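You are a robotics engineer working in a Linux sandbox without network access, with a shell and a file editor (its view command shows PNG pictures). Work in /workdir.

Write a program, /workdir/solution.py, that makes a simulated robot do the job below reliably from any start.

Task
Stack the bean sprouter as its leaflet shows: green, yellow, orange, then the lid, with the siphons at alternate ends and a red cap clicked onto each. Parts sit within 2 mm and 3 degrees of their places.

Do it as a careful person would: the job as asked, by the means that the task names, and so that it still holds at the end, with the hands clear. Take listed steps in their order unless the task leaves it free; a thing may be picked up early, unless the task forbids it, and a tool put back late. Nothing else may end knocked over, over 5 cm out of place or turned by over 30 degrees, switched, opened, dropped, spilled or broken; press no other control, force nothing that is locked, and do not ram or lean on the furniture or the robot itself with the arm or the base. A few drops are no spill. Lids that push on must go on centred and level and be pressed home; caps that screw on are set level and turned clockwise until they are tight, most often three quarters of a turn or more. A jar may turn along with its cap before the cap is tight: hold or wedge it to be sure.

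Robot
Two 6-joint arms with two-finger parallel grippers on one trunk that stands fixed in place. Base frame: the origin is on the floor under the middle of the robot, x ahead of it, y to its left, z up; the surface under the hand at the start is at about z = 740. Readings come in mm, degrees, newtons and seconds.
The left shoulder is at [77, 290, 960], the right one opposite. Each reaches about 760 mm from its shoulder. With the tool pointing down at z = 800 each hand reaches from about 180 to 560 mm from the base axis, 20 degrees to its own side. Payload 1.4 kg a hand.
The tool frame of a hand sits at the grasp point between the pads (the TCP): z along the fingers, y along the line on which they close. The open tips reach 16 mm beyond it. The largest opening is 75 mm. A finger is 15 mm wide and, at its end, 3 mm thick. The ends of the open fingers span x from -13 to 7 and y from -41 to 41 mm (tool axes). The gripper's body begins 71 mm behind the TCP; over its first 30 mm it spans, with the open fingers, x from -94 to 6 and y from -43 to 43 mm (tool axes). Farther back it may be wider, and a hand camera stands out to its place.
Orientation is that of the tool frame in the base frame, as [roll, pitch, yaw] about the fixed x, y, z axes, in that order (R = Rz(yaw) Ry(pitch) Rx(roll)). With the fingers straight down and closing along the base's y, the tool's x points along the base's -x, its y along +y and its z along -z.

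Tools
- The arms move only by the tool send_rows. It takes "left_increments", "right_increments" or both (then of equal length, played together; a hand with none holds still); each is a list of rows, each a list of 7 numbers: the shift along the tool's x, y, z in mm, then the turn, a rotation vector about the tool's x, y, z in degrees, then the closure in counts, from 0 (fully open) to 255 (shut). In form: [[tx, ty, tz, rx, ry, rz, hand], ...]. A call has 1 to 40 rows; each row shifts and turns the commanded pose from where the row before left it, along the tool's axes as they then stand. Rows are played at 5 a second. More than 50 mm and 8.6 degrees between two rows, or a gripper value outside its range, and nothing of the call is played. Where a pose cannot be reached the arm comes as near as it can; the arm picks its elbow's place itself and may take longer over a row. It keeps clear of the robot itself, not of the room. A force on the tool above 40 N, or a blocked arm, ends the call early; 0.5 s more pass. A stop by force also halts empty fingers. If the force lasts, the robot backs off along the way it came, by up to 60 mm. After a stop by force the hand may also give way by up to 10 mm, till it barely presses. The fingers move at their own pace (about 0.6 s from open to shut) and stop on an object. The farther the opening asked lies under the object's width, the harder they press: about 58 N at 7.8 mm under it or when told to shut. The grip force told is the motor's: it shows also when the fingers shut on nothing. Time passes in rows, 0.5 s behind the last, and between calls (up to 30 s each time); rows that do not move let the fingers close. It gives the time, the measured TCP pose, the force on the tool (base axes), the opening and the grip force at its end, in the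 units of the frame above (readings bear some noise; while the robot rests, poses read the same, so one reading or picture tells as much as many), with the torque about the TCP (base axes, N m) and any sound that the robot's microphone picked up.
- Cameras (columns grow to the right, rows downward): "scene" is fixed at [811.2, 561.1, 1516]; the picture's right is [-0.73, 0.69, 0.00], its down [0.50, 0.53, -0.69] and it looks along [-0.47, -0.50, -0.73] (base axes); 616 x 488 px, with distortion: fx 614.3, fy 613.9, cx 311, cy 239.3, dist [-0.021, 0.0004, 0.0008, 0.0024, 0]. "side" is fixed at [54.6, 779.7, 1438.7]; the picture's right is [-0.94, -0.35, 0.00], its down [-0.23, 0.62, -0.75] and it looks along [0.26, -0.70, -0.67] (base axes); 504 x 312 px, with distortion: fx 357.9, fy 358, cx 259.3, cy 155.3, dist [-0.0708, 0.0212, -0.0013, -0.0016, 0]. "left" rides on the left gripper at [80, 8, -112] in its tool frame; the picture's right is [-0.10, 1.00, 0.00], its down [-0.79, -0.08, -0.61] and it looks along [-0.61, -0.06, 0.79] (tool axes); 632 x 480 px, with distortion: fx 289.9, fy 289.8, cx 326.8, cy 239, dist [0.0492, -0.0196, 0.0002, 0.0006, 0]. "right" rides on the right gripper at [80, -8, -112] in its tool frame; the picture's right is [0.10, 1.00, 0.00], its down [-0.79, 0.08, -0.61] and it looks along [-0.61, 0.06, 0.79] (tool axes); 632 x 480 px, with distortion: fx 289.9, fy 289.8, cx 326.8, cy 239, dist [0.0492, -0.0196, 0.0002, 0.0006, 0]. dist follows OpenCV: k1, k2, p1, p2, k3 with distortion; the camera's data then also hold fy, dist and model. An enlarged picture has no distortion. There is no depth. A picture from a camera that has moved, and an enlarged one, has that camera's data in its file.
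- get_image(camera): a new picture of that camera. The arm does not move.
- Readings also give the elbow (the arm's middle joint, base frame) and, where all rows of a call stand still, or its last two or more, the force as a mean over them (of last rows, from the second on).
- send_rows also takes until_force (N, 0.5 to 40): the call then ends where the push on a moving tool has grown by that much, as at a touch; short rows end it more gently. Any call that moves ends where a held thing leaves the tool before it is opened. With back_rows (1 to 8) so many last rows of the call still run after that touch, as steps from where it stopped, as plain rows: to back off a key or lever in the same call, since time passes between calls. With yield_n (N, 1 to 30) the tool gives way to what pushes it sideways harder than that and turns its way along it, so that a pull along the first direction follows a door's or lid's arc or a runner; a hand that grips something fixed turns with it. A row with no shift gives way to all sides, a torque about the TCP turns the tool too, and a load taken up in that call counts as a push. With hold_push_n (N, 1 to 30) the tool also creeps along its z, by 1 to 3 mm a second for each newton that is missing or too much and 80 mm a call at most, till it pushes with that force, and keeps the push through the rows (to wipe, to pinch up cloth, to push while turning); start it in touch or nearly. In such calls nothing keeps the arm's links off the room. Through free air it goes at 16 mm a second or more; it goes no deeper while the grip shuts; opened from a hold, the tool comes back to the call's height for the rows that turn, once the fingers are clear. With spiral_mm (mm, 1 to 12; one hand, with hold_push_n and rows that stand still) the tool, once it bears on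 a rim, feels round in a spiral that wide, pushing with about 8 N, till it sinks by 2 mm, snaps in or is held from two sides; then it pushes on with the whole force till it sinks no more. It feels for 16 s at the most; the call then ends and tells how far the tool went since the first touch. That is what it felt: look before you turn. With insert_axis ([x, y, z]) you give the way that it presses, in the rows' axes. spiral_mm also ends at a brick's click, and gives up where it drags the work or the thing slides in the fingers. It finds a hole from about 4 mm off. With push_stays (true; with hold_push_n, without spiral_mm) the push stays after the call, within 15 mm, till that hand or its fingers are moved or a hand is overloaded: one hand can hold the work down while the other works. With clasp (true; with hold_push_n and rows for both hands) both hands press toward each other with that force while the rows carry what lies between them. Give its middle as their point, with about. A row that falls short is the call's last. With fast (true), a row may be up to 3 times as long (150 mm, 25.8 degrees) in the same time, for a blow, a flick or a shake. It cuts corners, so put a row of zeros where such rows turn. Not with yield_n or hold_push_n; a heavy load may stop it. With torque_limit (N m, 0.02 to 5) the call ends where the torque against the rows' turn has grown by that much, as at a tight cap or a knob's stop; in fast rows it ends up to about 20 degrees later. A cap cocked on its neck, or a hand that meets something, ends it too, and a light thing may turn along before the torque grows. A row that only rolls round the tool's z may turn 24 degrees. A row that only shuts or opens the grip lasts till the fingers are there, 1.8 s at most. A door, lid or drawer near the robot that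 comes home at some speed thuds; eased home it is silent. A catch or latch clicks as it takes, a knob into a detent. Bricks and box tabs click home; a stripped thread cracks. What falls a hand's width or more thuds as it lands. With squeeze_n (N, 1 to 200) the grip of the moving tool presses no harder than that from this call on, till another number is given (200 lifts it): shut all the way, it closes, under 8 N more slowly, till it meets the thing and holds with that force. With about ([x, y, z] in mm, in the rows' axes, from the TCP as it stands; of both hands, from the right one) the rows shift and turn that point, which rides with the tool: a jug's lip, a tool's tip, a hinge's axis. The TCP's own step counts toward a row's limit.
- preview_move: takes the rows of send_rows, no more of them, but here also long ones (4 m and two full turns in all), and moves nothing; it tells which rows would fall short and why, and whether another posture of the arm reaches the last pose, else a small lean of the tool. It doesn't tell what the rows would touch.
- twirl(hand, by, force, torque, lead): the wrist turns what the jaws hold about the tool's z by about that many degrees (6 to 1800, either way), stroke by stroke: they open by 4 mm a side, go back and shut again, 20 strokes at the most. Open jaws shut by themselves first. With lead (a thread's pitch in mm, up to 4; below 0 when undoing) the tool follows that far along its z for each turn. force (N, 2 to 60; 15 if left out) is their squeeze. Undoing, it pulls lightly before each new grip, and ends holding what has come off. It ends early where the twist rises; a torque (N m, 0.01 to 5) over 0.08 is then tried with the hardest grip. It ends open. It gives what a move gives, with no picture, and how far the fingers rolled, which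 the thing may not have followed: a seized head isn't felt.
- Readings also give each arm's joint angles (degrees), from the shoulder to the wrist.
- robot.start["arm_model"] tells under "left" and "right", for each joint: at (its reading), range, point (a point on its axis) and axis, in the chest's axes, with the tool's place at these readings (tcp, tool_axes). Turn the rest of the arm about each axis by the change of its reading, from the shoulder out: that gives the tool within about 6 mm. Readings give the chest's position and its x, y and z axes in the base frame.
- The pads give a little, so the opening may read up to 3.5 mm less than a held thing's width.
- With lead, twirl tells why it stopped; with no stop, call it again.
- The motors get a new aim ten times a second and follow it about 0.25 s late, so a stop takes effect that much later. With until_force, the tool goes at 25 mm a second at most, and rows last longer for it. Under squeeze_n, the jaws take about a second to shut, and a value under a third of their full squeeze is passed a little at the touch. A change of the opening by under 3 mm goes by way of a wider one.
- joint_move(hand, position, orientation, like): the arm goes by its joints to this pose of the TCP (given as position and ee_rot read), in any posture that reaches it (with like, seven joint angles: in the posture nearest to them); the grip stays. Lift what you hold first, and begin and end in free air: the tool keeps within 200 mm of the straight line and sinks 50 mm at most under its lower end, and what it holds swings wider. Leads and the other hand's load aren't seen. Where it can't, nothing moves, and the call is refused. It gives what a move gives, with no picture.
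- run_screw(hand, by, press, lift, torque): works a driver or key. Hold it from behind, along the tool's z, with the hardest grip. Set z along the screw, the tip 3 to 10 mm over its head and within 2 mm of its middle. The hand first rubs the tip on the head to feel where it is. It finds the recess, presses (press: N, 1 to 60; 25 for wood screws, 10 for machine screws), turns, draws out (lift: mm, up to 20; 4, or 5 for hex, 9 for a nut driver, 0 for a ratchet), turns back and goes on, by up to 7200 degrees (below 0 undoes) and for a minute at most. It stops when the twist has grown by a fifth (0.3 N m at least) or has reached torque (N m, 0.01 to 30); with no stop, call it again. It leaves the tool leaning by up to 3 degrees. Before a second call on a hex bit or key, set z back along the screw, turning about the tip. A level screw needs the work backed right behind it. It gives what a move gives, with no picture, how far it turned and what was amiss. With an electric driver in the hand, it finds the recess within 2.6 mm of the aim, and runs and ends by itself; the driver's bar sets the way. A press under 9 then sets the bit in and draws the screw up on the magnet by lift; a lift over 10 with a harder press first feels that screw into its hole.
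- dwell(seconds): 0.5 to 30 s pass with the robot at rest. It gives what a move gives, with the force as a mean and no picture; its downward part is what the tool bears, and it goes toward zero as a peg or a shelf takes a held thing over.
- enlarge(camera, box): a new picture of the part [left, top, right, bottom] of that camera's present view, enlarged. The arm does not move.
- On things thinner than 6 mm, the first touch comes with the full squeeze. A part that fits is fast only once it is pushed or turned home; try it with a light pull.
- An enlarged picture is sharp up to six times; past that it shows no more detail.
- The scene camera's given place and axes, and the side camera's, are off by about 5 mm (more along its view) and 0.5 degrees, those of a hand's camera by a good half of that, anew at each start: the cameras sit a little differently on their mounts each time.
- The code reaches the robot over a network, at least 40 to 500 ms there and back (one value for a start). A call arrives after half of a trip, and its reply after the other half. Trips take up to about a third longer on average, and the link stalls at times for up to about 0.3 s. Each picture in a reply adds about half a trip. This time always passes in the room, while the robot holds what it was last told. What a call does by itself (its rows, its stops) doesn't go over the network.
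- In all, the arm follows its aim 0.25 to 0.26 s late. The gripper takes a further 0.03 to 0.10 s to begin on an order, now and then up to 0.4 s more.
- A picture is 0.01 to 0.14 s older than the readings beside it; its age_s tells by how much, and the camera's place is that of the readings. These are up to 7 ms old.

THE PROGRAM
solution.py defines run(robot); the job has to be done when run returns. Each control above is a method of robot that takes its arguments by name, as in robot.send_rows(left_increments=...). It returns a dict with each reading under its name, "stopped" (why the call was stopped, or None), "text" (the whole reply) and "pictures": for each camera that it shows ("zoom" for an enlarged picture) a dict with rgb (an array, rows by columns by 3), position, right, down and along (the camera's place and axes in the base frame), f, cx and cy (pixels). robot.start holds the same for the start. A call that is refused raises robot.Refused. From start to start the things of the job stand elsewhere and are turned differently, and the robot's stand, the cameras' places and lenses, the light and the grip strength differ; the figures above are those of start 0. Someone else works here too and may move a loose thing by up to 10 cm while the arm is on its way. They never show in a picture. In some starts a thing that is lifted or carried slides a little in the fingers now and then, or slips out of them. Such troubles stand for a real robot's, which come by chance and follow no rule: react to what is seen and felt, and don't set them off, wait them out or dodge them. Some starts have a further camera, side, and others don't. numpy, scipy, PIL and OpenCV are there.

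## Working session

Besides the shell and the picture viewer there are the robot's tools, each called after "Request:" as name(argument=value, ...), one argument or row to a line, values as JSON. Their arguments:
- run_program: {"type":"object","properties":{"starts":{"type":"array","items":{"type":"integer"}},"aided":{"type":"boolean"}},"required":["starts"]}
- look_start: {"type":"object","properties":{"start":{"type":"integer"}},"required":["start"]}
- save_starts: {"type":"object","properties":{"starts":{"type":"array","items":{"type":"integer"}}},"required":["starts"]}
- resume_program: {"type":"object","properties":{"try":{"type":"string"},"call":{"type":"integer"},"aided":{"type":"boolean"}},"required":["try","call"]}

Start 0 reads:
time_s: 0.0
left_position: [306.0, 133.2, 965.5]
left_ee_rot: [-179.5, 0.0, 179.7]
left_ft_force: [0.4, -0.3, 0.1]
left_wrist_torque: [0.01, -0.01, 0.0]
left_finger_gap: 74.8
left_gripper_force: 0.0
left_joint angles: [29.7, 13.5, 0.0, 92.8, 73.5, 89.5, 29.5]
left_elbow: [130.1, 260.0, 1216.6]
right_position: [311.2, -123.8, 998.2]
right_ee_rot: [-179.7, 0.2, -179.7]
right_ft_force: [-0.7, 0.2, 0.7]
right_wrist_torque: [0.02, 0.02, 0.01]
right_finger_gap: 75.0
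right_gripper_force: 0.1
right_joint angles: [31.0, 16.0, 0.0, 82.1, 81.8, 90.3, 30.8]
right_elbow: [139.3, -252.2, 1215.4]
chest position: [0.2, -0.1, 960.1]
chest axes: [[1.0, 0.0004, 0.0], [-0.0004, 1.0, 0.0], [0.0, 0.0, 1.0]]
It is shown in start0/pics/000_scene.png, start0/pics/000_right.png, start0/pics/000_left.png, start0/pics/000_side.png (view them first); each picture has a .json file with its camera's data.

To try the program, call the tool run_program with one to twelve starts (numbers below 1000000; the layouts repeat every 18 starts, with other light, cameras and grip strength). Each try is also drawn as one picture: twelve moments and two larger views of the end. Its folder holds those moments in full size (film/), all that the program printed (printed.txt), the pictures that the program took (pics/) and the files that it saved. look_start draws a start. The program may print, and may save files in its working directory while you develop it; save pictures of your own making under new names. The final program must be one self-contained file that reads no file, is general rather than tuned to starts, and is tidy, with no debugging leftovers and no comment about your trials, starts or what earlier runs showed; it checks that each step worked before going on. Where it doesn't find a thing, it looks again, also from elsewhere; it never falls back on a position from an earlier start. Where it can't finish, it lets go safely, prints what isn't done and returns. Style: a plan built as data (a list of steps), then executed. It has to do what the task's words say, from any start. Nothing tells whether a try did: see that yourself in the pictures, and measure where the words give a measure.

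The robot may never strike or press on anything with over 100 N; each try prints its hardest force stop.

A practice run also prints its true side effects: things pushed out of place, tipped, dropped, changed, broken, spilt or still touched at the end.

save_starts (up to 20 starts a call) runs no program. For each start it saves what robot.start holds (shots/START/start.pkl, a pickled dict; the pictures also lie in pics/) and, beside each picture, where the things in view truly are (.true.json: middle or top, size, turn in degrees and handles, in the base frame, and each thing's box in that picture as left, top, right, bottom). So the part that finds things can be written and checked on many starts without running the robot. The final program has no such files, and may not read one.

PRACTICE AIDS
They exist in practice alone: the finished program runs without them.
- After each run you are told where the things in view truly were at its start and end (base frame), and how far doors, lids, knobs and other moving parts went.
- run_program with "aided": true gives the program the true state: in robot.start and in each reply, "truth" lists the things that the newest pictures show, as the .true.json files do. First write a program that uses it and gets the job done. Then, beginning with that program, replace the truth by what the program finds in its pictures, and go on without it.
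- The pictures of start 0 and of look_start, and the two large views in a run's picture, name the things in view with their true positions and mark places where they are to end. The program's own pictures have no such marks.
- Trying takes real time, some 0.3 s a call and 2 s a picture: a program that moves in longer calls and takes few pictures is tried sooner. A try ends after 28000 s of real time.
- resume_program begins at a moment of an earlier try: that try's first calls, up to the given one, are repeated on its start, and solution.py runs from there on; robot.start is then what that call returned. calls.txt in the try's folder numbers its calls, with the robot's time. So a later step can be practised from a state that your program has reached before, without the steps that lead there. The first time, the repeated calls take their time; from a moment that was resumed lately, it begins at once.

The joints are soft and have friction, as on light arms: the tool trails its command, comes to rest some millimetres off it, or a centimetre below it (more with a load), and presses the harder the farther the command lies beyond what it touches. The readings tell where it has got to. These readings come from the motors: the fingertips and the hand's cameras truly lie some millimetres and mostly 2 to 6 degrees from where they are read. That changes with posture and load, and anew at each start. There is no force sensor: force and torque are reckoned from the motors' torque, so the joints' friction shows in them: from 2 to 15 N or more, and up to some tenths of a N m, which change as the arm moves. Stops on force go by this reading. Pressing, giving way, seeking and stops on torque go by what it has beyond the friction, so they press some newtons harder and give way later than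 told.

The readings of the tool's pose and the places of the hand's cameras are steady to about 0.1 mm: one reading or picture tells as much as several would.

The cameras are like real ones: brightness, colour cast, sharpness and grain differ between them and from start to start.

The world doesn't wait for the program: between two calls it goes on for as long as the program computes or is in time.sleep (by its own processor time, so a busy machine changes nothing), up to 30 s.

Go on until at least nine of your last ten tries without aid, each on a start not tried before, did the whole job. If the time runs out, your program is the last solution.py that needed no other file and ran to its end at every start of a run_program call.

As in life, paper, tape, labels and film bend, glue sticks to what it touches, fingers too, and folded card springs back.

```bash
cd /workdir; ls -laR . | head -50; for f in start0/pics/*.json; do echo $f; cat $f; echo; done; nproc; free -g; python3 -c "import cv2, scipy, numpy; print(cv2.__version__, scipy.__version__, numpy.__version__)"; python3 --version; pip list 2>/dev/null
```

```text
.:
total 16
drwxr-xr-x  4 agent agent 4096 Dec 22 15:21 .
drwxr-xr-x 22 root  root  4096 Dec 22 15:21 ..
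drwxr-xr-x  2 agent agent 4096 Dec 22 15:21 pics
drwxr-xr-x  3 agent agent 4096 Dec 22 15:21 start0

./pics:
total 8
drwxr-xr-x 2 agent agent 4096 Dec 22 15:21 .
drwxr-xr-x 4 agent agent 4096 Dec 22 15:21 ..

./start0:
total 12
drwxr-xr-x 3 agent agent 4096 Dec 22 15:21 .
drwxr-xr-x 4 agent agent 4096 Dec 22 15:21 ..
drwxr-xr-x 2 agent agent 4096 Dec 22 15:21 pics

./start0/pics:
total 1560
drwxr-xr-x 2 agent agent   4096 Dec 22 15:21 .
drwxr-xr-x 3 agent agent   4096 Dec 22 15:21 ..
-rw-r--r-- 1 agent agent    273 Jan  1  1970 000_left.json
-rw-r--r-- 1 agent agent 416384 Jan  1  1970 000_left.png
-rw-r--r-- 1 agent agent    276 Jan  1  1970 000_right.json
-rw-r--r-- 1 agent agent 435830 Jan  1  1970 000_right.png
-rw-r--r-- 1 agent agent    271 Jan  1  1970 000_scene.json
-rw-r--r-- 1 agent agent 463149 Jan  1  1970 000_scene.png
-rw-r--r-- 1 agent agent    276 Jan  1  1970 000_side.json
-rw-r--r-- 1 agent agent 245868 Jan  1  1970 000_side.png
start0/pics/000_left.json
{"position": [226.2, 141.7, 1077.5], "right": [0.1029, 0.9947, -0.0086], "down": [0.7863, -0.076, 0.6131], "along": [0.6092, -0.0699, -0.79], "f": 289.9, "cx": 326.8, "cy": 239.0, "fy": 289.8, "dist": [0.0492, -0.0196, 0.0002, 0.0006, 0], "model": "radial", "age_s": 0.037}
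start0/pics/000_right.json
{"position": [231.1, -131.3, 1109.9], "right": [-0.1007, 0.9949, -0.0047], "down": [0.7837, 0.0823, 0.6156], "along": [0.6129, 0.0584, -0.7881], "f": 289.9, "cx": 326.8, "cy": 239.0, "fy": 289.8, "dist": [0.0492, -0.0196, 0.0002, 0.0006, 0], "model": "radial", "age_s": 0.019}
start0/pics/000_scene.json
{"position": [811.2, 561.1, 1516.0], "right": [-0.7276, 0.686, 0.0], "down": [0.499, 0.5293, -0.6862], "along": [-0.4707, -0.4993, -0.7274], "f": 614.3, "cx": 311.0, "cy": 239.3, "fy": 613.9, "dist": [-0.021, 0.0004, 0.0008, 0.0024, 0], "model": "radial", "age_s": 0.093}
start0/pics/000_side.json
{"position": [54.6, 779.7, 1438.7], "right": [-0.9377, -0.3474, 0.0], "down": [-0.2315, 0.6247, -0.7457], "along": [0.2591, -0.6993, -0.6662], "f": 357.9, "cx": 259.3, "cy": 155.3, "fy": 358.0, "dist": [-0.0708, 0.0212, -0.0013, -0.0016, 0], "model": "radial", "age_s": 0.056}
2
               total        used        free      shared  buff/cache   available
Mem:               3           0           3           0           0           3
Swap:              0           0           0
4.12.0 1.16.1 2.3.5
Python 3.13.15
```

View /workdir/start0/pics/000_scene.png

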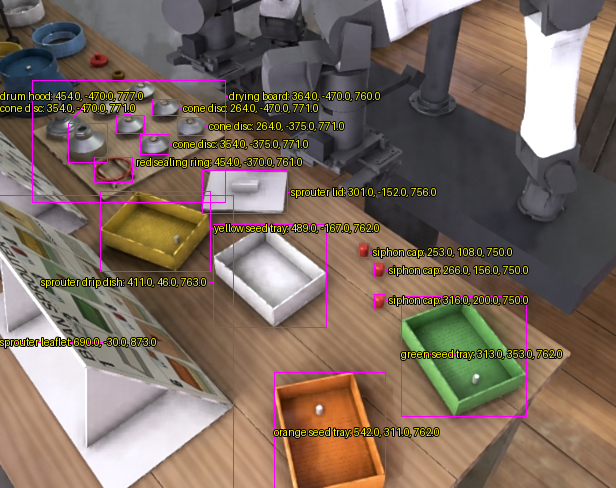

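View /workdir/start0/pics/000_right.png

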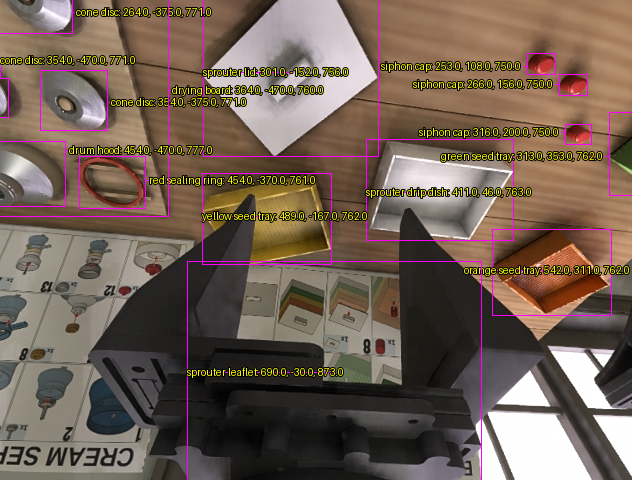

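View /workdir/start0/pics/000_left.png

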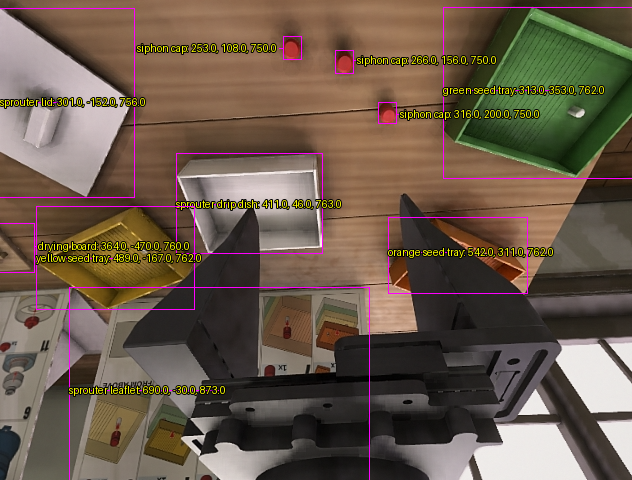

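View /workdir/start0/pics/000_side.png

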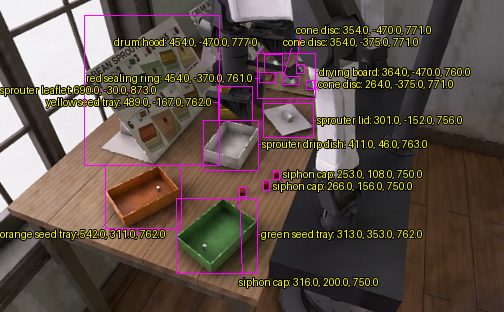

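Request:
save_starts(
  starts=[0,1,2,3,4,5,6,7,8,9,10,11,12,13,14,15,16,17],
)

```text
shots/0: start.pkl, pics/000_scene.true.json, pics/000_right.true.json, pics/000_left.true.json, pics/000_side.true.json
shots/1: start.pkl, pics/000_scene.true.json, pics/000_right.true.json, pics/000_left.true.json, pics/000_side.true.json
shots/2: start.pkl, pics/000_scene.true.json, pics/000_right.true.json, pics/000_left.true.json, pics/000_side.true.json
shots/3: start.pkl, pics/000_scene.true.json, pics/000_right.true.json, pics/000_left.true.json, pics/000_side.true.json
shots/4: start.pkl, pics/000_scene.true.json, pics/000_right.true.json, pics/000_left.true.json, pics/000_side.true.json
shots/5: start.pkl, pics/000_scene.true.json, pics/000_right.true.json, pics/000_left.true.json, pics/000_side.true.json
shots/6: start.pkl, pics/000_scene.true.json, pics/000_right.true.json, pics/000_left.true.json, pics/000_side.true.json
shots/7: start.pkl, pics/000_scene.true.json, pics/000_right.true.json, pics/000_left.true.json, pics/000_side.true.json
shots/8: start.pkl, pics/000_scene.true.json, pics/000_right.true.json, pics/000_left.true.json, pics/000_side.true.json
shots/9: start.pkl, pics/000_scene.true.json, pics/000_right.true.json, pics/000_left.true.json, pics/000_side.true.json
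shots/10: start.pkl, pics/000_scene.true.json, pics/000_right.true.json, pics/000_left.true.json, pics/000_side.true.json
shots/11: start.pkl, pics/000_scene.true.json, pics/000_right.true.json, pics/000_left.true.json, pics/000_side.true.json
shots/12: start.pkl, pics/000_scene.true.json, pics/000_right.true.json, pics/000_left.true.json, pics/000_side.true.json
shots/13: start.pkl, pics/000_scene.true.json, pics/000_right.true.json, pics/000_left.true.json, pics/000_side.true.json
shots/14: start.pkl, pics/000_scene.true.json, pics/000_right.true.json, pics/000_left.true.json, pics/000_side.true.json
shots/15: start.pkl, pics/000_scene.true.json, pics/000_right.true.json, pics/000_left.true.json, pics/000_side.true.json
shots/16: start.pkl, pics/000_scene.true.json, pics/000_right.true.json, pics/000_left.true.json, pics/000_side.true.json
shots/17: start.pkl, pics/000_scene.true.json, pics/000_right.true.json, pics/000_left.true.json, pics/000_side.true.json
```

```bash
cd /workdir; ls shots/0 shots/0/pics; cat shots/0/pics/000_scene.true.json; echo; python3 -c "
import pickle
s=pickle.load(open('shots/0/start.pkl','rb'))
for k,v in s.items():
    if k=='pictures':
        for c,p in v.items(): print(c,{a:(b if a!='rgb' else b.shape) for a,b in p.items()})
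    else: print(k,':',v)
"
```

```text
shots/0:
pics
start.pkl

shots/0/pics:
000_left.json
000_left.png
000_left.true.json
000_right.json
000_right.png
000_right.true.json
000_scene.json
000_scene.png
000_scene.true.json
000_side.json
000_side.png
000_side.true.json
{"time_s": 0.0, "things": [{"name": "sprouter drip dish", "centre": [411.0, 46.0, 763.0], "size": [150.0, 110.0, 46.0], "yaw": 89.0, "tilt": 0, "foot_top_z": [740.0, 786.0], "box": [213, 224, 326, 327]}, {"name": "green seed tray", "centre": [313.0, 353.0, 762.0], "size": [150.0, 110.0, 44.0], "yaw": 70.0, "tilt": 0, "foot_top_z": [740.0, 784.0], "box": [401, 296, 526, 416]}, {"name": "yellow seed tray", "centre": [489.0, -167.0, 762.0], "size": [150.0, 110.0, 44.0], "yaw": 112.0, "tilt": 0, "foot_top_z": [740.0, 784.0], "box": [100, 191, 210, 271]}, {"name": "orange seed tray", "centre": [542.0, 311.0, 762.0], "size": [150.0, 110.0, 44.0], "yaw": -121.0, "tilt": 0, "foot_top_z": [740.0, 784.0], "box": [274, 372, 385, 493]}, {"name": "sprouter lid", "centre": [301.0, -152.0, 756.0], "size": [150.0, 110.0, 32.0], "yaw": 134.0, "tilt": 0, "foot_top_z": [740.0, 772.0], "box": [202, 170, 287, 213]}, {"name": "siphon cap", "centre": [316.0, 200.0, 750.0], "size": [16.0, 16.0, 21.0], "yaw": -49.0, "tilt": 0, "foot_top_z": [740.0, 761.0], "box": [374, 294, 385, 309]}, {"name": "siphon cap", "centre": [266.0, 156.0, 750.0], "size": [16.0, 16.0, 21.0], "yaw": 11.0, "tilt": 0, "foot_top_z": [740.0, 761.0], "box": [374, 263, 385, 277]}, {"name": "siphon cap", "centre": [253.0, 108.0, 750.0], "size": [16.0, 16.0, 21.0], "yaw": 77.0, "tilt": 0, "foot_top_z": [740.0, 761.0], "box": [359, 243, 369, 257]}, {"name": "cone disc", "centre": [264.0, -375.0, 771.0], "size": [58.0, 57.0, 14.0], "yaw": -90.0, "tilt": 0, "foot_top_z":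 [764.0, 778.0], "box": [177, 117, 205, 135]}, {"name": "cone disc", "centre": [354.0, -375.0, 771.0], "size": [58.0, 57.0, 14.0], "yaw": -90.0, "tilt": 0, "foot_top_z": [764.0, 778.0], "box": [140, 134, 169, 154]}, {"name": "red sealing ring", "centre": [454.0, -370.0, 761.0], "size": [72.0, 72.0, 5.0], "yaw": -90.0, "tilt": 0, "foot_top_z": [759.0, 764.0], "box": [94, 157, 132, 182]}, {"name": "cone disc", "centre": [264.0, -470.0, 771.0], "size": [58.0, 57.0, 14.0], "yaw": -90.0, "tilt": 0, "foot_top_z": [764.0, 778.0], "box": [152, 99, 179, 115]}, {"name": "cone disc", "centre": [354.0, -470.0, 771.0], "size": [58.0, 57.0, 14.0], "yaw": -90.0, "tilt": 0, "foot_top_z": [764.0, 778.0], "box": [116, 115, 144, 133]}, {"name": "sprouter leaflet", "centre": [690.0, -30.0, 873.0], "size": [420.0, 193.0, 265.0], "yaw": -91.0, "tilt": 0, "foot_top_z": [740.0, 1005.0], "box": [-7, 195, 233, 492]}, {"name": "drying board", "centre": [364.0, -470.0, 760.0], "size": [300.0, 290.0, 40.0], "yaw": -90.0, "tilt": 0, "foot_top_z": [740.0, 780.0], "box": [32, 80, 225, 202]}, {"name": "drum hood", "centre": [454.0, -470.0, 777.0], "size": [73.0, 73.0, 57.0], "yaw": -90.0, "tilt": 0, "foot_top_z": [749.0, 806.0], "box": [68, 123, 107, 162]}]}
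stopped : None
text : time_s: 0.0
left_position: [306.0, 133.2, 965.5]
left_ee_rot: [-179.5, 0.0, 179.7]
left_ft_force: [0.4, -0.3, 0.1]
left_wrist_torque: [0.01, -0.01, 0.0]
left_finger_gap: 74.8
left_gripper_force: 0.0
left_joint angles: [29.7, 13.5, 0.0, 92.8, 73.5, 89.5, 29.5]
left_elbow: [130.1, 260.0, 1216.6]
right_position: [311.2, -123.8, 998.2]
right_ee_rot: [-179.7, 0.2, -179.7]
right_ft_force: [-0.7, 0.2, 0.7]
right_wrist_torque: [0.02, 0.02, 0.01]
right_finger_gap: 75.0
right_gripper_force: 0.1
right_joint angles: [31.0, 16.0, 0.0, 82.1, 81.8, 90.3, 30.8]
right_elbow: [139.3, -252.2, 1215.4]
chest position: [0.2, -0.1, 960.1]
chest axes: [[1.0, 0.0004, 0.0], [-0.0004, 1.0, 0.0], [0.0, 0.0, 1.0]]
time_s : 0.0
left_position : [306.0, 133.2, 965.5]
left_ee_rot : [-179.5, 0.0, 179.7]
left_ft_force : [0.4, -0.3, 0.1]
left_wrist_torque : [0.01, -0.01, 0.0]
left_finger_gap : 74.8
left_gripper_force : 0.0
left_joint angles : [29.7, 13.5, 0.0, 92.8, 73.5, 89.5, 29.5]
left_elbow : [130.1, 260.0, 1216.6]
right_position : [311.2, -123.8, 998.2]
right_ee_rot : [-179.7, 0.2, -179.7]
right_ft_force : [-0.7, 0.2, 0.7]
right_wrist_torque : [0.02, 0.02, 0.01]
right_finger_gap : 75.0
right_gripper_force : 0.1
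right_joint angles : [31.0, 16.0, 0.0, 82.1, 81.8, 90.3, 30.8]
right_elbow : [139.3, -252.2, 1215.4]
chest position : [0.2, -0.1, 960.1]
chest axes : [[1.0, 0.0004, 0.0], [-0.0004, 1.0, 0.0], [0.0, 0.0, 1.0]]
scene {'position': array([ 811.2,  561.1, 1516. ]), 'right': array([-0.7276,  0.686 ,  0.    ]), 'down': array([ 0.499 ,  0.5293, -0.6862]), 'along': array([-0.4707, -0.4993, -0.7274]), 'f': 614.3, 'cx': 311.0, 'cy': 239.3, 'fy': 613.9, 'dist': array([-0.021 ,  0.0004,  0.0008,  0.0024,  0.    ]), 'model': 'radial', 'age_s': 0.093, 'rgb': (488, 616, 3)}
right {'position': array([ 231.1, -131.3, 1109.9]), 'right': array([-0.1007,  0.9949, -0.0047]), 'down': array([0.7837, 0.0823, 0.6156]), 'along': array([ 0.6129,  0.0584, -0.7881]), 'f': 289.9, 'cx': 326.8, 'cy': 239.0, 'fy': 289.8, 'dist': array([ 0.0492, -0.0196,  0.0002,  0.0006,  0.    ]), 'model': 'radial', 'age_s': 0.019, 'rgb': (480, 632, 3)}
left {'position': array([ 226.2,  141.7, 1077.5]), 'right': array([ 0.1029,  0.9947, -0.0086]), 'down': array([ 0.7863, -0.076 ,  0.6131]), 'along': array([ 0.6092, -0.0699, -0.79  ]), 'f': 289.9, 'cx': 326.8, 'cy': 239.0, 'fy': 289.8, 'dist': array([ 0.0492, -0.0196,  0.0002,  0.0006,  0.    ]), 'model': 'radial', 'age_s': 0.037, 'rgb': (480, 632, 3)}
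side {'position': array([  54.6,  779.7, 1438.7]), 'right': array([-0.9377, -0.3474,  0.    ]), 'down': array([-0.2315,  0.6247, -0.7457]), 'along': array([ 0.2591, -0.6993, -0.6662]), 'f': 357.9, 'cx': 259.3, 'cy': 155.3, 'fy': 358.0, 'dist': array([-0.0708,  0.0212, -0.0013, -0.0016,  0.    ]), 'model': 'radial', 'age_s': 0.056, 'rgb': (312, 504, 3)}
arm_model : {'left': {'at': [29.73, 13.5, 0.0, 92.76, 73.52, 89.53, 29.45], 'range': [[-148.0, 173.0], [-88.0, 118.0], [0.0, 0.0], [2.0, 175.0], [-88.0, 88.0], [2.0, 178.0], [-118.0, 118.0]], 'point': [[60.0, 300.0, -40.9], [77.4, 290.1, 0.0], [77.4, 290.1, 0.0], [130.9, 259.5, 256.7], [349.7, 134.5, 245.8], [384.3, 114.8, 171.9], [349.9, 134.1, 136.5]], 'axis': [[0.0, 0.0, -1.0], [0.4959, 0.8684, 0.0], [0.0, 0.0, 0.0], [0.4959, 0.8684, 0.0], [0.4959, 0.8684, 0.0], [0.8684, -0.4959, 0.004], [0.0006, 0.0091, 1.0]], 'slides': [False, False, False, False, False, False, False], 'tcp': [305.8, 133.1, 5.5], 'tool_axes': [[-1.0, 0.0049, 0.0006], [0.0048, 0.9999, -0.0091], [-0.0006, -0.0091, -1.0]]}, 'right': {'at': [31.01, 15.97, 0.0, 82.13, 81.83, 90.33, 30.78], 'range': [[-148.0, 173.0], [-88.0, 118.0], [0.0, 0.0], [2.0, 175.0], [-88.0, 88.0], [2.0, 178.0], [-118.0, 118.0]], 'point': [[60.0, -300.0, -40.9], [77.1, -289.7, 0.0], [77.1, -289.7, 0.0], [139.4, -252.3, 253.8], [354.5, -123.0, 278.7], [388.5, -102.6, 204.7], [354.8, -123.1, 169.4]], 'axis': [[0.0, 0.0, 1.0], [-0.5151, 0.8571, 0.0], [0.0, 0.0, 0.0], [-0.5151, 0.8571, 0.0], [-0.5151, 0.8571, 0.0], [-0.8571, -0.5151, -0.0012], [0.004, -0.0044, -1.0]], 'slides': [False, False, False, False, False, False, False], 'tcp': [311.3, -123.8, 38.2], 'tool_axes': [[-1.0, -0.004, -0.004], [-0.004, 1.0, -0.0044], [0.004, -0.0044, -1.0]]}}
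```

```bash
cd /workdir; cat > lay.py <<'E'
import json,glob,pickle,sys
for s in range(18):
    th={}
    for f in glob.glob(f'shots/{s}/pics/*.true.json'):
        for t in json.load(open(f))['things']:
            th[(t['name'],tuple(t['centre']))]=t
    st=pickle.load(open(f'shots/{s}/start.pkl','rb'))
    print('==',s,list(st['pictures']),st['left_position'],st['right_position'],st['chest position'],st['pictures']['scene']['position'],st['pictures']['scene']['rgb'].shape,st['pictures']['scene']['f'],st['pictures']['left']['rgb'].shape,st['pictures']['left']['f'])
    for k,t in sorted(th.items()):
        if any(w in t['name'] for w in ('sprouter','tray','siphon')):
            print('   ',t['name'],t['centre'],t['size'],t['yaw'],t['tilt'],t['foot_top_z'], {a:b for a,b in t.items() if a not in ('name','centre','size','yaw','tilt','foot_top_z','box')})
    print('    others:',sorted(set(t['name'] for t in th.values() if not any(w in t['name'] for w in ('sprouter','tray','siphon')))))
E
python3 lay.py
python3 -c "
from PIL import Image
for g in range(2):
    W=Image.new('RGB',(1950,1500))
    for i in range(9):
        im=Image.open(f'shots/{g*9+i}/pics/000_scene.png'); W.paste(im,((i%3)*650,(i//3)*500))
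    W.save(f'pics/m{g}.png')
"
```

```text
== 0 ['scene', 'right', 'left', 'side'] [306.0, 133.2, 965.5] [311.2, -123.8, 998.2] [0.2, -0.1, 960.1] [ 811.2  561.1 1516. ] (488, 616, 3) 614.3 (480, 632, 3) 289.9
    green seed tray [313.0, 353.0, 762.0] [150.0, 110.0, 44.0] 70.0 0 [740.0, 784.0] {}
    orange seed tray [542.0, 311.0, 762.0] [150.0, 110.0, 44.0] -121.0 0 [740.0, 784.0] {}
    siphon cap [253.0, 108.0, 750.0] [16.0, 16.0, 21.0] 77.0 0 [740.0, 761.0] {}
    siphon cap [266.0, 156.0, 750.0] [16.0, 16.0, 21.0] 11.0 0 [740.0, 761.0] {}
    siphon cap [316.0, 200.0, 750.0] [16.0, 16.0, 21.0] -49.0 0 [740.0, 761.0] {}
    sprouter drip dish [411.0, 46.0, 763.0] [150.0, 110.0, 46.0] 89.0 0 [740.0, 786.0] {}
    sprouter leaflet [690.0, -30.0, 873.0] [420.0, 193.0, 265.0] -91.0 0 [740.0, 1005.0] {}
    sprouter lid [301.0, -152.0, 756.0] [150.0, 110.0, 32.0] 134.0 0 [740.0, 772.0] {}
    yellow seed tray [489.0, -167.0, 762.0] [150.0, 110.0, 44.0] 112.0 0 [740.0, 784.0] {}
    others: ['cone disc', 'drum hood', 'drying board', 'red sealing ring']
== 1 ['scene', 'right', 'left', 'side'] [270.6, 45.2, 965.4] [299.4, -258.4, 965.1] [-0.1, 0.0, 960.0] [ -13.8  -38.1 1743.2] (488, 616, 3) 646.1 (480, 632, 3) 289.9
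    green seed tray [293.0, 165.0, 762.0] [150.0, 110.0, 44.0] -97.0 0 [740.0, 784.0] {}
    orange seed tray [485.0, 204.0, 762.0] [150.0, 110.0, 44.0] 108.0 0 [740.0, 784.0] {}
    siphon cap [235.0, 60.0, 750.0] [16.0, 16.0, 21.0] -2.0 0 [740.0, 761.0] {}
    siphon cap [248.0, -13.0, 750.0] [16.0, 16.0, 21.0] 37.0 0 [740.0, 761.0] {}
    siphon cap [323.0, 7.0, 750.0] [16.0, 16.0, 21.0] -93.0 0 [740.0, 761.0] {}
    sprouter drip dish [476.0, -39.0, 763.0] [150.0, 110.0, 46.0] -167.0 0 [740.0, 786.0] {}
    sprouter lid [307.0, -167.0, 756.0] [150.0, 110.0, 32.0] -95.0 0 [740.0, 772.0] {}
    yellow seed tray [440.0, -337.0, 762.0] [150.0, 110.0, 44.0] 178.0 0 [740.0, 784.0] {}
    others: ['cone disc', 'drum hood', 'drying board', 'red sealing ring', 'white parting disc']
== 2 ['scene', 'right', 'left', 'side'] [299.9, 149.4, 965.5] [321.0, -96.7, 965.7] [-0.2, 0.1, 959.9] [ 658.8  126.5 1779.1] (488, 616, 3) 551.1 (480, 632, 3) 289.9
    green seed tray [401.0, 333.0, 762.0] [150.0, 110.0, 44.0] 97.0 0 [740.0, 784.0] {}
    orange seed tray [565.0, 273.0, 762.0] [150.0, 110.0, 44.0] 82.0 0 [740.0, 784.0] {}
    siphon cap [351.0, 177.0, 750.0] [16.0, 16.0, 21.0] 21.0 0 [740.0, 761.0] {}
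    siphon cap [434.0, 48.0, 750.0] [16.0, 16.0, 21.0] 173.0 0 [740.0, 761.0] {}
    siphon cap [462.0, -5.0, 750.0] [16.0, 16.0, 21.0] -63.0 0 [740.0, 761.0] {}
    sprouter drip dish [550.0, 112.0, 763.0] [150.0, 110.0, 46.0] 176.0 0 [740.0, 786.0] {}
    sprouter lid [446.0, -177.0, 756.0] [150.0, 110.0, 32.0] -91.0 0 [740.0, 772.0] {}
    yellow seed tray [622.0, -164.0, 762.0] [150.0, 110.0, 44.0] -5.0 0 [740.0, 784.0] {}
    others: ['cone disc', 'drying board', 'red sealing ring']
== 3 ['scene', 'right', 'left', 'side'] [307.5, 132.6, 965.4] [315.9, -108.5, 965.8] [0.0, 0.0, 960.0] [ 109.   902.6 1345. ] (488, 616, 3) 555.2 (480, 632, 3) 289.9
    green seed tray [273.0, 393.0, 762.0] [150.0, 110.0, 44.0] 43.0 0 [740.0, 784.0] {}
    orange seed tray [520.0, 419.0, 762.0] [150.0, 110.0, 44.0] -157.0 0 [740.0, 784.0] {}
    siphon cap [241.0, 164.0, 750.0] [16.0, 16.0, 21.0] -29.0 0 [740.0, 761.0] {}
    siphon cap [272.0, 204.0, 750.0] [16.0, 16.0, 21.0] 0.0 0 [740.0, 761.0] {}
    siphon cap [304.0, 18.0, 750.0] [16.0, 16.0, 21.0] 106.0 0 [740.0, 761.0] {}
    sprouter drip dish [431.0, 76.0, 763.0] [150.0, 110.0, 46.0] 92.0 0 [740.0, 786.0] {}
    sprouter leaflet [671.0, 80.0, 873.0] [420.0, 193.0, 265.0] -85.0 0 [740.0, 1005.0] {}
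    sprouter lid [296.0, -115.0, 756.0] [150.0, 110.0, 32.0] -89.0 0 [740.0, 772.0] {}
    yellow seed tray [443.0, -117.0, 762.0] [150.0, 110.0, 44.0] 73.0 0 [740.0, 784.0] {}
    others: ['cone disc', 'drum hood', 'drying board', 'red sealing ring']
== 4 ['scene', 'right', 'left', 'side'] [256.2, 92.3, 999.3] [252.0, -104.5, 1012.8] [0.1, 0.0, 959.9] [ 579.2  -94.1 1705.2] (488, 616, 3) 569.1 (480, 632, 3) 289.9
    green seed tray [337.0, 329.0, 762.0] [150.0, 110.0, 44.0] -48.0 0 [740.0, 784.0] {}
    orange seed tray [522.0, 328.0, 762.0] [150.0, 110.0, 44.0] 93.0 0 [740.0, 784.0] {}
    siphon cap [263.0, 93.0, 750.0] [16.0, 16.0, 21.0] 89.0 0 [740.0, 761.0] {}
    siphon cap [306.0, 41.0, 750.0] [16.0, 16.0, 21.0] 48.0 0 [740.0, 761.0] {}
    siphon cap [310.0, 168.0, 750.0] [16.0, 16.0, 21.0] 115.0 0 [740.0, 761.0] {}
    sprouter drip dish [474.0, 78.0, 763.0] [150.0, 110.0, 46.0] 58.0 0 [740.0, 786.0] {}
    sprouter lid [333.0, -172.0, 756.0] [150.0, 110.0, 32.0] -109.0 0 [740.0, 772.0] {}
    yellow seed tray [492.0, -115.0, 762.0] [150.0, 110.0, 44.0] -93.0 0 [740.0, 784.0] {}
    others: ['cone disc', 'red sealing ring']
== 5 ['scene', 'right', 'left', 'side'] [324.3, 225.4, 965.5] [269.7, -39.6, 965.8] [-0.1, -0.2, 960.0] [  51.3  758.7 1563.9] (488, 616, 3) 599.4 (480, 632, 3) 289.9
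    green seed tray [262.0, 373.0, 762.0] [150.0, 110.0, 44.0] -100.0 0 [740.0, 784.0] {}
    orange seed tray [471.0, 413.0, 762.0] [150.0, 110.0, 44.0] -140.0 0 [740.0, 784.0] {}
    siphon cap [246.0, 223.0, 750.0] [16.0, 16.0, 21.0] -88.0 0 [740.0, 761.0] {}
    siphon cap [282.0, 111.0, 750.0] [16.0, 16.0, 21.0] 22.0 0 [740.0, 761.0] {}
    siphon cap [348.0, 219.0, 750.0] [16.0, 16.0, 21.0] 166.0 0 [740.0, 761.0] {}
    sprouter drip dish [455.0, 160.0, 763.0] [150.0, 110.0, 46.0] 113.0 0 [740.0, 786.0] {}
    sprouter leaflet [683.0, 240.0, 873.0] [420.0, 193.0, 265.0] -91.0 0 [740.0, 1005.0] {}
    sprouter lid [282.0, -13.0, 756.0] [150.0, 110.0, 32.0] 70.0 0 [740.0, 772.0] {}
    yellow seed tray [488.0, -62.0, 762.0] [150.0, 110.0, 44.0] 106.0 0 [740.0, 784.0] {}
    others: ['cone disc', 'drum hood', 'drying board', 'red sealing ring']
== 6 ['scene', 'right', 'left', 'side'] [312.7, 115.6, 998.0] [278.7, -184.1, 1014.5] [0.0, 0.2, 959.9] [ 702.2 -125.5 1763.4] (488, 616, 3) 568.9 (480, 632, 3) 289.9
    green seed tray [382.0, 299.0, 762.0] [150.0, 110.0, 44.0] 79.0 0 [740.0, 784.0] {}
    orange seed tray [608.0, 293.0, 762.0] [150.0, 110.0, 44.0] -17.0 0 [740.0, 784.0] {}
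    siphon cap [416.0, 16.0, 750.0] [16.0, 16.0, 21.0] -111.0 0 [740.0, 761.0] {}
    siphon cap [459.0, -65.0, 750.0] [16.0, 16.0, 21.0] 95.0 0 [740.0, 761.0] {}
    siphon cap [506.0, -59.0, 750.0] [16.0, 16.0, 21.0] -46.0 0 [740.0, 761.0] {}
    sprouter drip dish [533.0, 99.0, 763.0] [150.0, 110.0, 46.0] -159.0 0 [740.0, 786.0] {}
    sprouter lid [383.0, -233.0, 756.0] [150.0, 110.0, 32.0] 82.0 0 [740.0, 772.0] {}
    yellow seed tray [572.0, -232.0, 762.0] [150.0, 110.0, 44.0] 26.0 0 [740.0, 784.0] {}
    others: ['cone disc', 'red sealing ring']
== 7 ['scene', 'right', 'left', 'side'] [269.4, 51.0, 965.2] [311.3, -241.0, 965.5] [0.0, 0.0, 960.0] [ 519.  -102.6 1769.2] (488, 616, 3) 500.2 (480, 632, 3) 289.9
    green seed tray [375.0, 230.0, 762.0] [150.0, 110.0, 44.0] -95.0 0 [740.0, 784.0] {}
    orange seed tray [535.0, 211.0, 762.0] [150.0, 110.0, 44.0] -88.0 0 [740.0, 784.0] {}
    siphon cap [336.0, 70.0, 750.0] [16.0, 16.0, 21.0] -157.0 0 [740.0, 761.0] {}
    siphon cap [340.0, 24.0, 750.0] [16.0, 16.0, 21.0] -123.0 0 [740.0, 761.0] {}
    siphon cap [358.0, -150.0, 750.0] [16.0, 16.0, 21.0] 54.0 0 [740.0, 761.0] {}
    sprouter drip dish [504.0, -66.0, 763.0] [150.0, 110.0, 46.0] -14.0 0 [740.0, 786.0] {}
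    sprouter lid [353.0, -317.0, 756.0] [150.0, 110.0, 32.0] 91.0 0 [740.0, 772.0] {}
    yellow seed tray [580.0, -237.0, 762.0] [150.0, 110.0, 44.0] -9.0 0 [740.0, 784.0] {}
    others: ['cone disc', 'drying board', 'red sealing ring']
== 8 ['scene', 'right', 'left', 'side'] [310.2, 245.3, 989.4] [316.2, -105.8, 965.8] [-0.2, -0.1, 959.9] [  74.6  197.  1822.8] (488, 616, 3) 610.1 (480, 632, 3) 289.9
    green seed tray [214.0, 423.0, 762.0] [150.0, 110.0, 44.0] 79.0 0 [740.0, 784.0] {}
    orange seed tray [414.0, 382.0, 762.0] [150.0, 110.0, 44.0] 32.0 0 [740.0, 784.0] {}
    siphon cap [227.0, 179.0, 750.0] [16.0, 16.0, 21.0] -49.0 0 [740.0, 761.0] {}
    siphon cap [233.0, 124.0, 750.0] [16.0, 16.0, 21.0] 172.0 0 [740.0, 761.0] {}
    siphon cap [238.0, 224.0, 750.0] [16.0, 16.0, 21.0] -39.0 0 [740.0, 761.0] {}
    sprouter drip dish [449.0, 173.0, 763.0] [150.0, 110.0, 46.0] -104.0 0 [740.0, 786.0] {}
    sprouter leaflet [648.0, 178.0, 873.0] [420.0, 193.0, 265.0] -89.0 0 [740.0, 1005.0] {}
    sprouter lid [230.0, -25.0, 756.0] [150.0, 110.0, 32.0] 100.0 0 [740.0, 772.0] {}
    yellow seed tray [435.0, -130.0, 762.0] [150.0, 110.0, 44.0] -147.0 0 [740.0, 784.0] {}
    others: ['cone disc', 'drum hood', 'drying board', 'red sealing ring']
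== 9 ['scene', 'right', 'left', 'side'] [284.3, 173.6, 1009.7] [265.2, -64.0, 965.7] [0.1, -0.2, 960.0] [ 149.7  824.9 1379.9] (488, 616, 3) 581.1 (480, 632, 3) 289.9
    green seed tray [325.0, 363.0, 762.0] [150.0, 110.0, 44.0] 102.0 0 [740.0, 784.0] {}
    orange seed tray [495.0, 403.0, 762.0] [150.0, 110.0, 44.0] 89.0 0 [740.0, 784.0] {}
    siphon cap [209.0, 350.0, 750.0] [16.0, 16.0, 21.0] 172.0 0 [740.0, 761.0] {}
    siphon cap [240.0, 151.0, 750.0] [16.0, 16.0, 21.0] 91.0 0 [740.0, 761.0] {}
    siphon cap [281.0, 218.0, 750.0] [16.0, 16.0, 21.0] 142.0 0 [740.0, 761.0] {}
    sprouter drip dish [410.0, 157.0, 763.0] [150.0, 110.0, 46.0] -43.0 0 [740.0, 786.0] {}
    sprouter leaflet [687.0, 169.0, 873.0] [420.0, 193.0, 265.0] -91.0 0 [740.0, 1005.0] {}
    sprouter lid [300.0, -81.0, 756.0] [150.0, 110.0, 32.0] 96.0 0 [740.0, 772.0] {}
    yellow seed tray [448.0, -45.0, 762.0] [150.0, 110.0, 44.0] -95.0 0 [740.0, 784.0] {}
    others: ['cone disc', 'drum hood', 'drying board', 'red sealing ring']
== 10 ['scene', 'right', 'left', 'side'] [311.8, 121.7, 965.5] [300.8, -144.0, 965.6] [-0.1, 0.0, 959.9] [ 138.8  767.1 1363.8] (488, 616, 3) 601.6 (480, 632, 3) 289.9
    green seed tray [334.0, 262.0, 762.0] [150.0, 110.0, 44.0] 79.0 0 [740.0, 784.0] {}
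    orange seed tray [529.0, 297.0, 762.0] [150.0, 110.0, 44.0] -156.0 0 [740.0, 784.0] {}
    siphon cap [256.0, -1.0, 750.0] [16.0, 16.0, 21.0] 45.0 0 [740.0, 761.0] {}
    siphon cap [313.0, 33.0, 750.0] [16.0, 16.0, 21.0] -14.0 0 [740.0, 761.0] {}
    siphon cap [453.0, 156.0, 750.0] [16.0, 16.0, 21.0] -48.0 0 [740.0, 761.0] {}
    sprouter drip dish [427.0, 63.0, 763.0] [150.0, 110.0, 46.0] 180.0 0 [740.0, 786.0] {}
    sprouter lid [327.0, -147.0, 756.0] [150.0, 110.0, 32.0] -66.0 0 [740.0, 772.0] {}
    yellow seed tray [525.0, -178.0, 762.0] [150.0, 110.0, 44.0] -71.0 0 [740.0, 784.0] {}
    others: ['cone disc', 'drum hood', 'drying board', 'red sealing ring']
== 11 ['scene', 'right', 'left', 'side'] [239.0, 484.7, 964.0] [267.5, -59.9, 965.4] [-0.0, 0.1, 959.8] [ 317.4  194.4 1808.9] (488, 616, 3) 611.1 (480, 632, 3) 289.9
    green seed tray [419.0, 474.0, 762.0] [150.0, 110.0, 44.0] 15.0 0 [740.0, 784.0] {}
    orange seed tray [661.0, 430.0, 762.0] [150.0, 110.0, 44.0] -179.0 0 [740.0, 784.0] {}
    siphon cap [395.0, 242.0, 750.0] [16.0, 16.0, 21.0] 94.0 0 [740.0, 761.0] {}
    siphon cap [430.0, 164.0, 750.0] [16.0, 16.0, 21.0] -159.0 0 [740.0, 761.0] {}
    siphon cap [469.0, 69.0, 750.0] [16.0, 16.0, 21.0] -60.0 0 [740.0, 761.0] {}
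    sprouter drip dish [549.0, 211.0, 763.0] [150.0, 110.0, 46.0] 63.0 0 [740.0, 786.0] {}
    sprouter lid [423.0, -85.0, 756.0] [150.0, 110.0, 32.0] -118.0 0 [740.0, 772.0] {}
    yellow seed tray [614.0, -81.0, 762.0] [150.0, 110.0, 44.0] -161.0 0 [740.0, 784.0] {}
    others: ['cone disc', 'red sealing ring']
== 12 ['scene', 'right', 'left', 'side'] [320.5, 233.8, 1021.2] [266.0, -65.6, 965.8] [0.0, -0.2, 960.0] [ 646.9  106.9 1752.6] (488, 616, 3) 646.1 (480, 632, 3) 289.9
    green seed tray [323.0, 369.0, 762.0] [150.0, 110.0, 44.0] 48.0 0 [740.0, 784.0] {}
    orange seed tray [515.0, 413.0, 762.0] [150.0, 110.0, 44.0] 98.0 0 [740.0, 784.0] {}
    siphon cap [286.0, 122.0, 750.0] [16.0, 16.0, 21.0] 157.0 0 [740.0, 761.0] {}
    siphon cap [417.0, 247.0, 750.0] [16.0, 16.0, 21.0] -96.0 0 [740.0, 761.0] {}
    siphon cap [529.0, 128.0, 750.0] [16.0, 16.0, 21.0] -67.0 0 [740.0, 761.0] {}
    sprouter drip dish [515.0, 235.0, 763.0] [150.0, 110.0, 46.0] -93.0 0 [740.0, 786.0] {}
    sprouter lid [350.0, -135.0, 756.0] [150.0, 110.0, 32.0] 117.0 0 [740.0, 772.0] {}
    yellow seed tray [535.0, -12.0, 762.0] [150.0, 110.0, 44.0] 83.0 0 [740.0, 784.0] {}
    others: ['cone disc', 'drying board', 'red sealing ring']
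== 13 ['scene', 'right', 'left', 'side'] [305.9, 249.0, 1017.9] [268.1, -55.9, 965.5] [0.2, 0.1, 959.9] [ 493.3   96.  2100.9] (488, 616, 3) 646.1 (480, 632, 3) 289.9
    green seed tray [313.0, 397.0, 762.0] [150.0, 110.0, 44.0] -68.0 0 [740.0, 784.0] {}
    orange seed tray [533.0, 368.0, 762.0] [150.0, 110.0, 44.0] 11.0 0 [740.0, 784.0] {}
    siphon cap [273.0, 196.0, 750.0] [16.0, 16.0, 21.0] -123.0 0 [740.0, 761.0] {}
    siphon cap [373.0, 94.0, 750.0] [16.0, 16.0, 21.0] -35.0 0 [740.0, 761.0] {}
    siphon cap [430.0, 46.0, 750.0] [16.0, 16.0, 21.0] 149.0 0 [740.0, 761.0] {}
    sprouter drip dish [424.0, 198.0, 763.0] [150.0, 110.0, 46.0] 3.0 0 [740.0, 786.0] {}
    sprouter lid [366.0, -116.0, 756.0] [150.0, 110.0, 32.0] -174.0 0 [740.0, 772.0] {}
    yellow seed tray [563.0, 27.0, 762.0] [150.0, 110.0, 44.0] -92.0 0 [740.0, 784.0] {}
    others: ['cone disc', 'drum hood', 'drying board', 'red sealing ring']
== 14 ['scene', 'right', 'left', 'side'] [301.4, 147.7, 965.6] [262.1, -81.0, 990.7] [-0.0, 0.1, 960.0] [ 119.5  733.6 1477.6] (488, 616, 3) 569.5 (480, 632, 3) 289.9
    green seed tray [304.0, 316.0, 762.0] [150.0, 110.0, 44.0] -90.0 0 [740.0, 784.0] {}
    orange seed tray [492.0, 330.0, 762.0] [150.0, 110.0, 44.0] -86.0 0 [740.0, 784.0] {}
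    siphon cap [256.0, -20.0, 750.0] [16.0, 16.0, 21.0] -49.0 0 [740.0, 761.0] {}
    siphon cap [292.0, 57.0, 750.0] [16.0, 16.0, 21.0] -94.0 0 [740.0, 761.0] {}
    siphon cap [311.0, 134.0, 750.0] [16.0, 16.0, 21.0] -7.0 0 [740.0, 761.0] {}
    sprouter drip dish [443.0, 119.0, 763.0] [150.0, 110.0, 46.0] -87.0 0 [740.0, 786.0] {}
    sprouter lid [356.0, -91.0, 756.0] [150.0, 110.0, 32.0] -85.0 0 [740.0, 772.0] {}
    yellow seed tray [528.0, -79.0, 762.0] [150.0, 110.0, 44.0] -116.0 0 [740.0, 784.0] {}
    others: ['cone disc', 'drying board', 'red sealing ring']
== 15 ['scene', 'right', 'left', 'side'] [313.4, 114.9, 965.6] [351.0, -231.5, 965.3] [0.1, -0.1, 960.1] [ 762.  -475.6 1476.9] (488, 616, 3) 531.2 (480, 632, 3) 289.9
    green seed tray [307.0, 257.0, 762.0] [150.0, 110.0, 44.0] -97.0 0 [740.0, 784.0] {}
    orange seed tray [472.0, 301.0, 762.0] [150.0, 110.0, 44.0] 108.0 0 [740.0, 784.0] {}
    siphon cap [289.0, 87.0, 750.0] [16.0, 16.0, 21.0] -161.0 0 [740.0, 761.0] {}
    siphon cap [307.0, 27.0, 750.0] [16.0, 16.0, 21.0] -160.0 0 [740.0, 761.0] {}
    siphon cap [333.0, -43.0, 750.0] [16.0, 16.0, 21.0] -3.0 0 [740.0, 761.0] {}
    sprouter drip dish [452.0, 57.0, 763.0] [150.0, 110.0, 46.0] 1.0 0 [740.0, 786.0] {}
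    sprouter leaflet [716.0, 71.0, 873.0] [420.0, 193.0, 265.0] -91.0 0 [740.0, 1005.0] {}
    sprouter lid [314.0, -252.0, 756.0] [150.0, 110.0, 32.0] 81.0 0 [740.0, 772.0] {}
    yellow seed tray [512.0, -161.0, 762.0] [150.0, 110.0, 44.0] -120.0 0 [740.0, 784.0] {}
    others: ['cone disc', 'drum hood', 'drying board', 'red sealing ring']
== 16 ['scene', 'right', 'left', 'side'] [343.1, 197.6, 965.5] [264.0, -75.3, 1019.0] [-0.1, 0.1, 960.1] [ 143.1 -164.7 1723.4] (488, 616, 3) 586.6 (480, 632, 3) 289.9
    green seed tray [251.0, 314.0, 762.0] [150.0, 110.0, 44.0] -87.0 0 [740.0, 784.0] {}
    orange seed tray [507.0, 369.0, 762.0] [150.0, 110.0, 44.0] 91.0 0 [740.0, 784.0] {}
    siphon cap [207.0, 120.0, 750.0] [16.0, 16.0, 21.0] -8.0 0 [740.0, 761.0] {}
    siphon cap [276.0, 99.0, 750.0] [16.0, 16.0, 21.0] -22.0 0 [740.0, 761.0] {}
    siphon cap [282.0, 180.0, 750.0] [16.0, 16.0, 21.0] -170.0 0 [740.0, 761.0] {}
    sprouter drip dish [385.0, 158.0, 763.0] [150.0, 110.0, 46.0] -2.0 0 [740.0, 786.0] {}
    sprouter leaflet [659.0, 38.0, 873.0] [420.0, 193.0, 265.0] -93.0 0 [740.0, 1005.0] {}
    sprouter lid [258.0, -40.0, 756.0] [150.0, 110.0, 32.0] -86.0 0 [740.0, 772.0] {}
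    yellow seed tray [459.0, -17.0, 762.0] [150.0, 110.0, 44.0] 99.0 0 [740.0, 784.0] {}
    others: ['cone disc', 'red sealing ring']
== 17 ['scene', 'right', 'left', 'side'] [270.3, 46.6, 965.5] [349.3, -268.4, 965.8] [-0.1, 0.2, 960.1] [ 207.9 -106.5 1802.5] (488, 616, 3) 550.1 (480, 632, 3) 289.9
    green seed tray [289.0, 234.0, 762.0] [150.0, 110.0, 44.0] 14.0 0 [740.0, 784.0] {}
    orange seed tray [465.0, 296.0, 762.0] [150.0, 110.0, 44.0] -101.0 0 [740.0, 784.0] {}
    siphon cap [195.0, 48.0, 750.0] [16.0, 16.0, 21.0] 104.0 0 [740.0, 761.0] {}
    siphon cap [205.0, -5.0, 750.0] [16.0, 16.0, 21.0] 34.0 0 [740.0, 761.0] {}
    siphon cap [253.0, 107.0, 750.0] [16.0, 16.0, 21.0] -93.0 0 [740.0, 761.0] {}
    sprouter drip dish [384.0, -4.0, 763.0] [150.0, 110.0, 46.0] -63.0 0 [740.0, 786.0] {}
    sprouter lid [319.0, -210.0, 756.0] [150.0, 110.0, 32.0] 116.0 0 [740.0, 772.0] {}
    yellow seed tray [479.0, -204.0, 762.0] [150.0, 110.0, 44.0] -90.0 0 [740.0, 784.0] {}
    others: ['cone disc', 'drum base', 'drum hood', 'drying board', 'red sealing ring']
```

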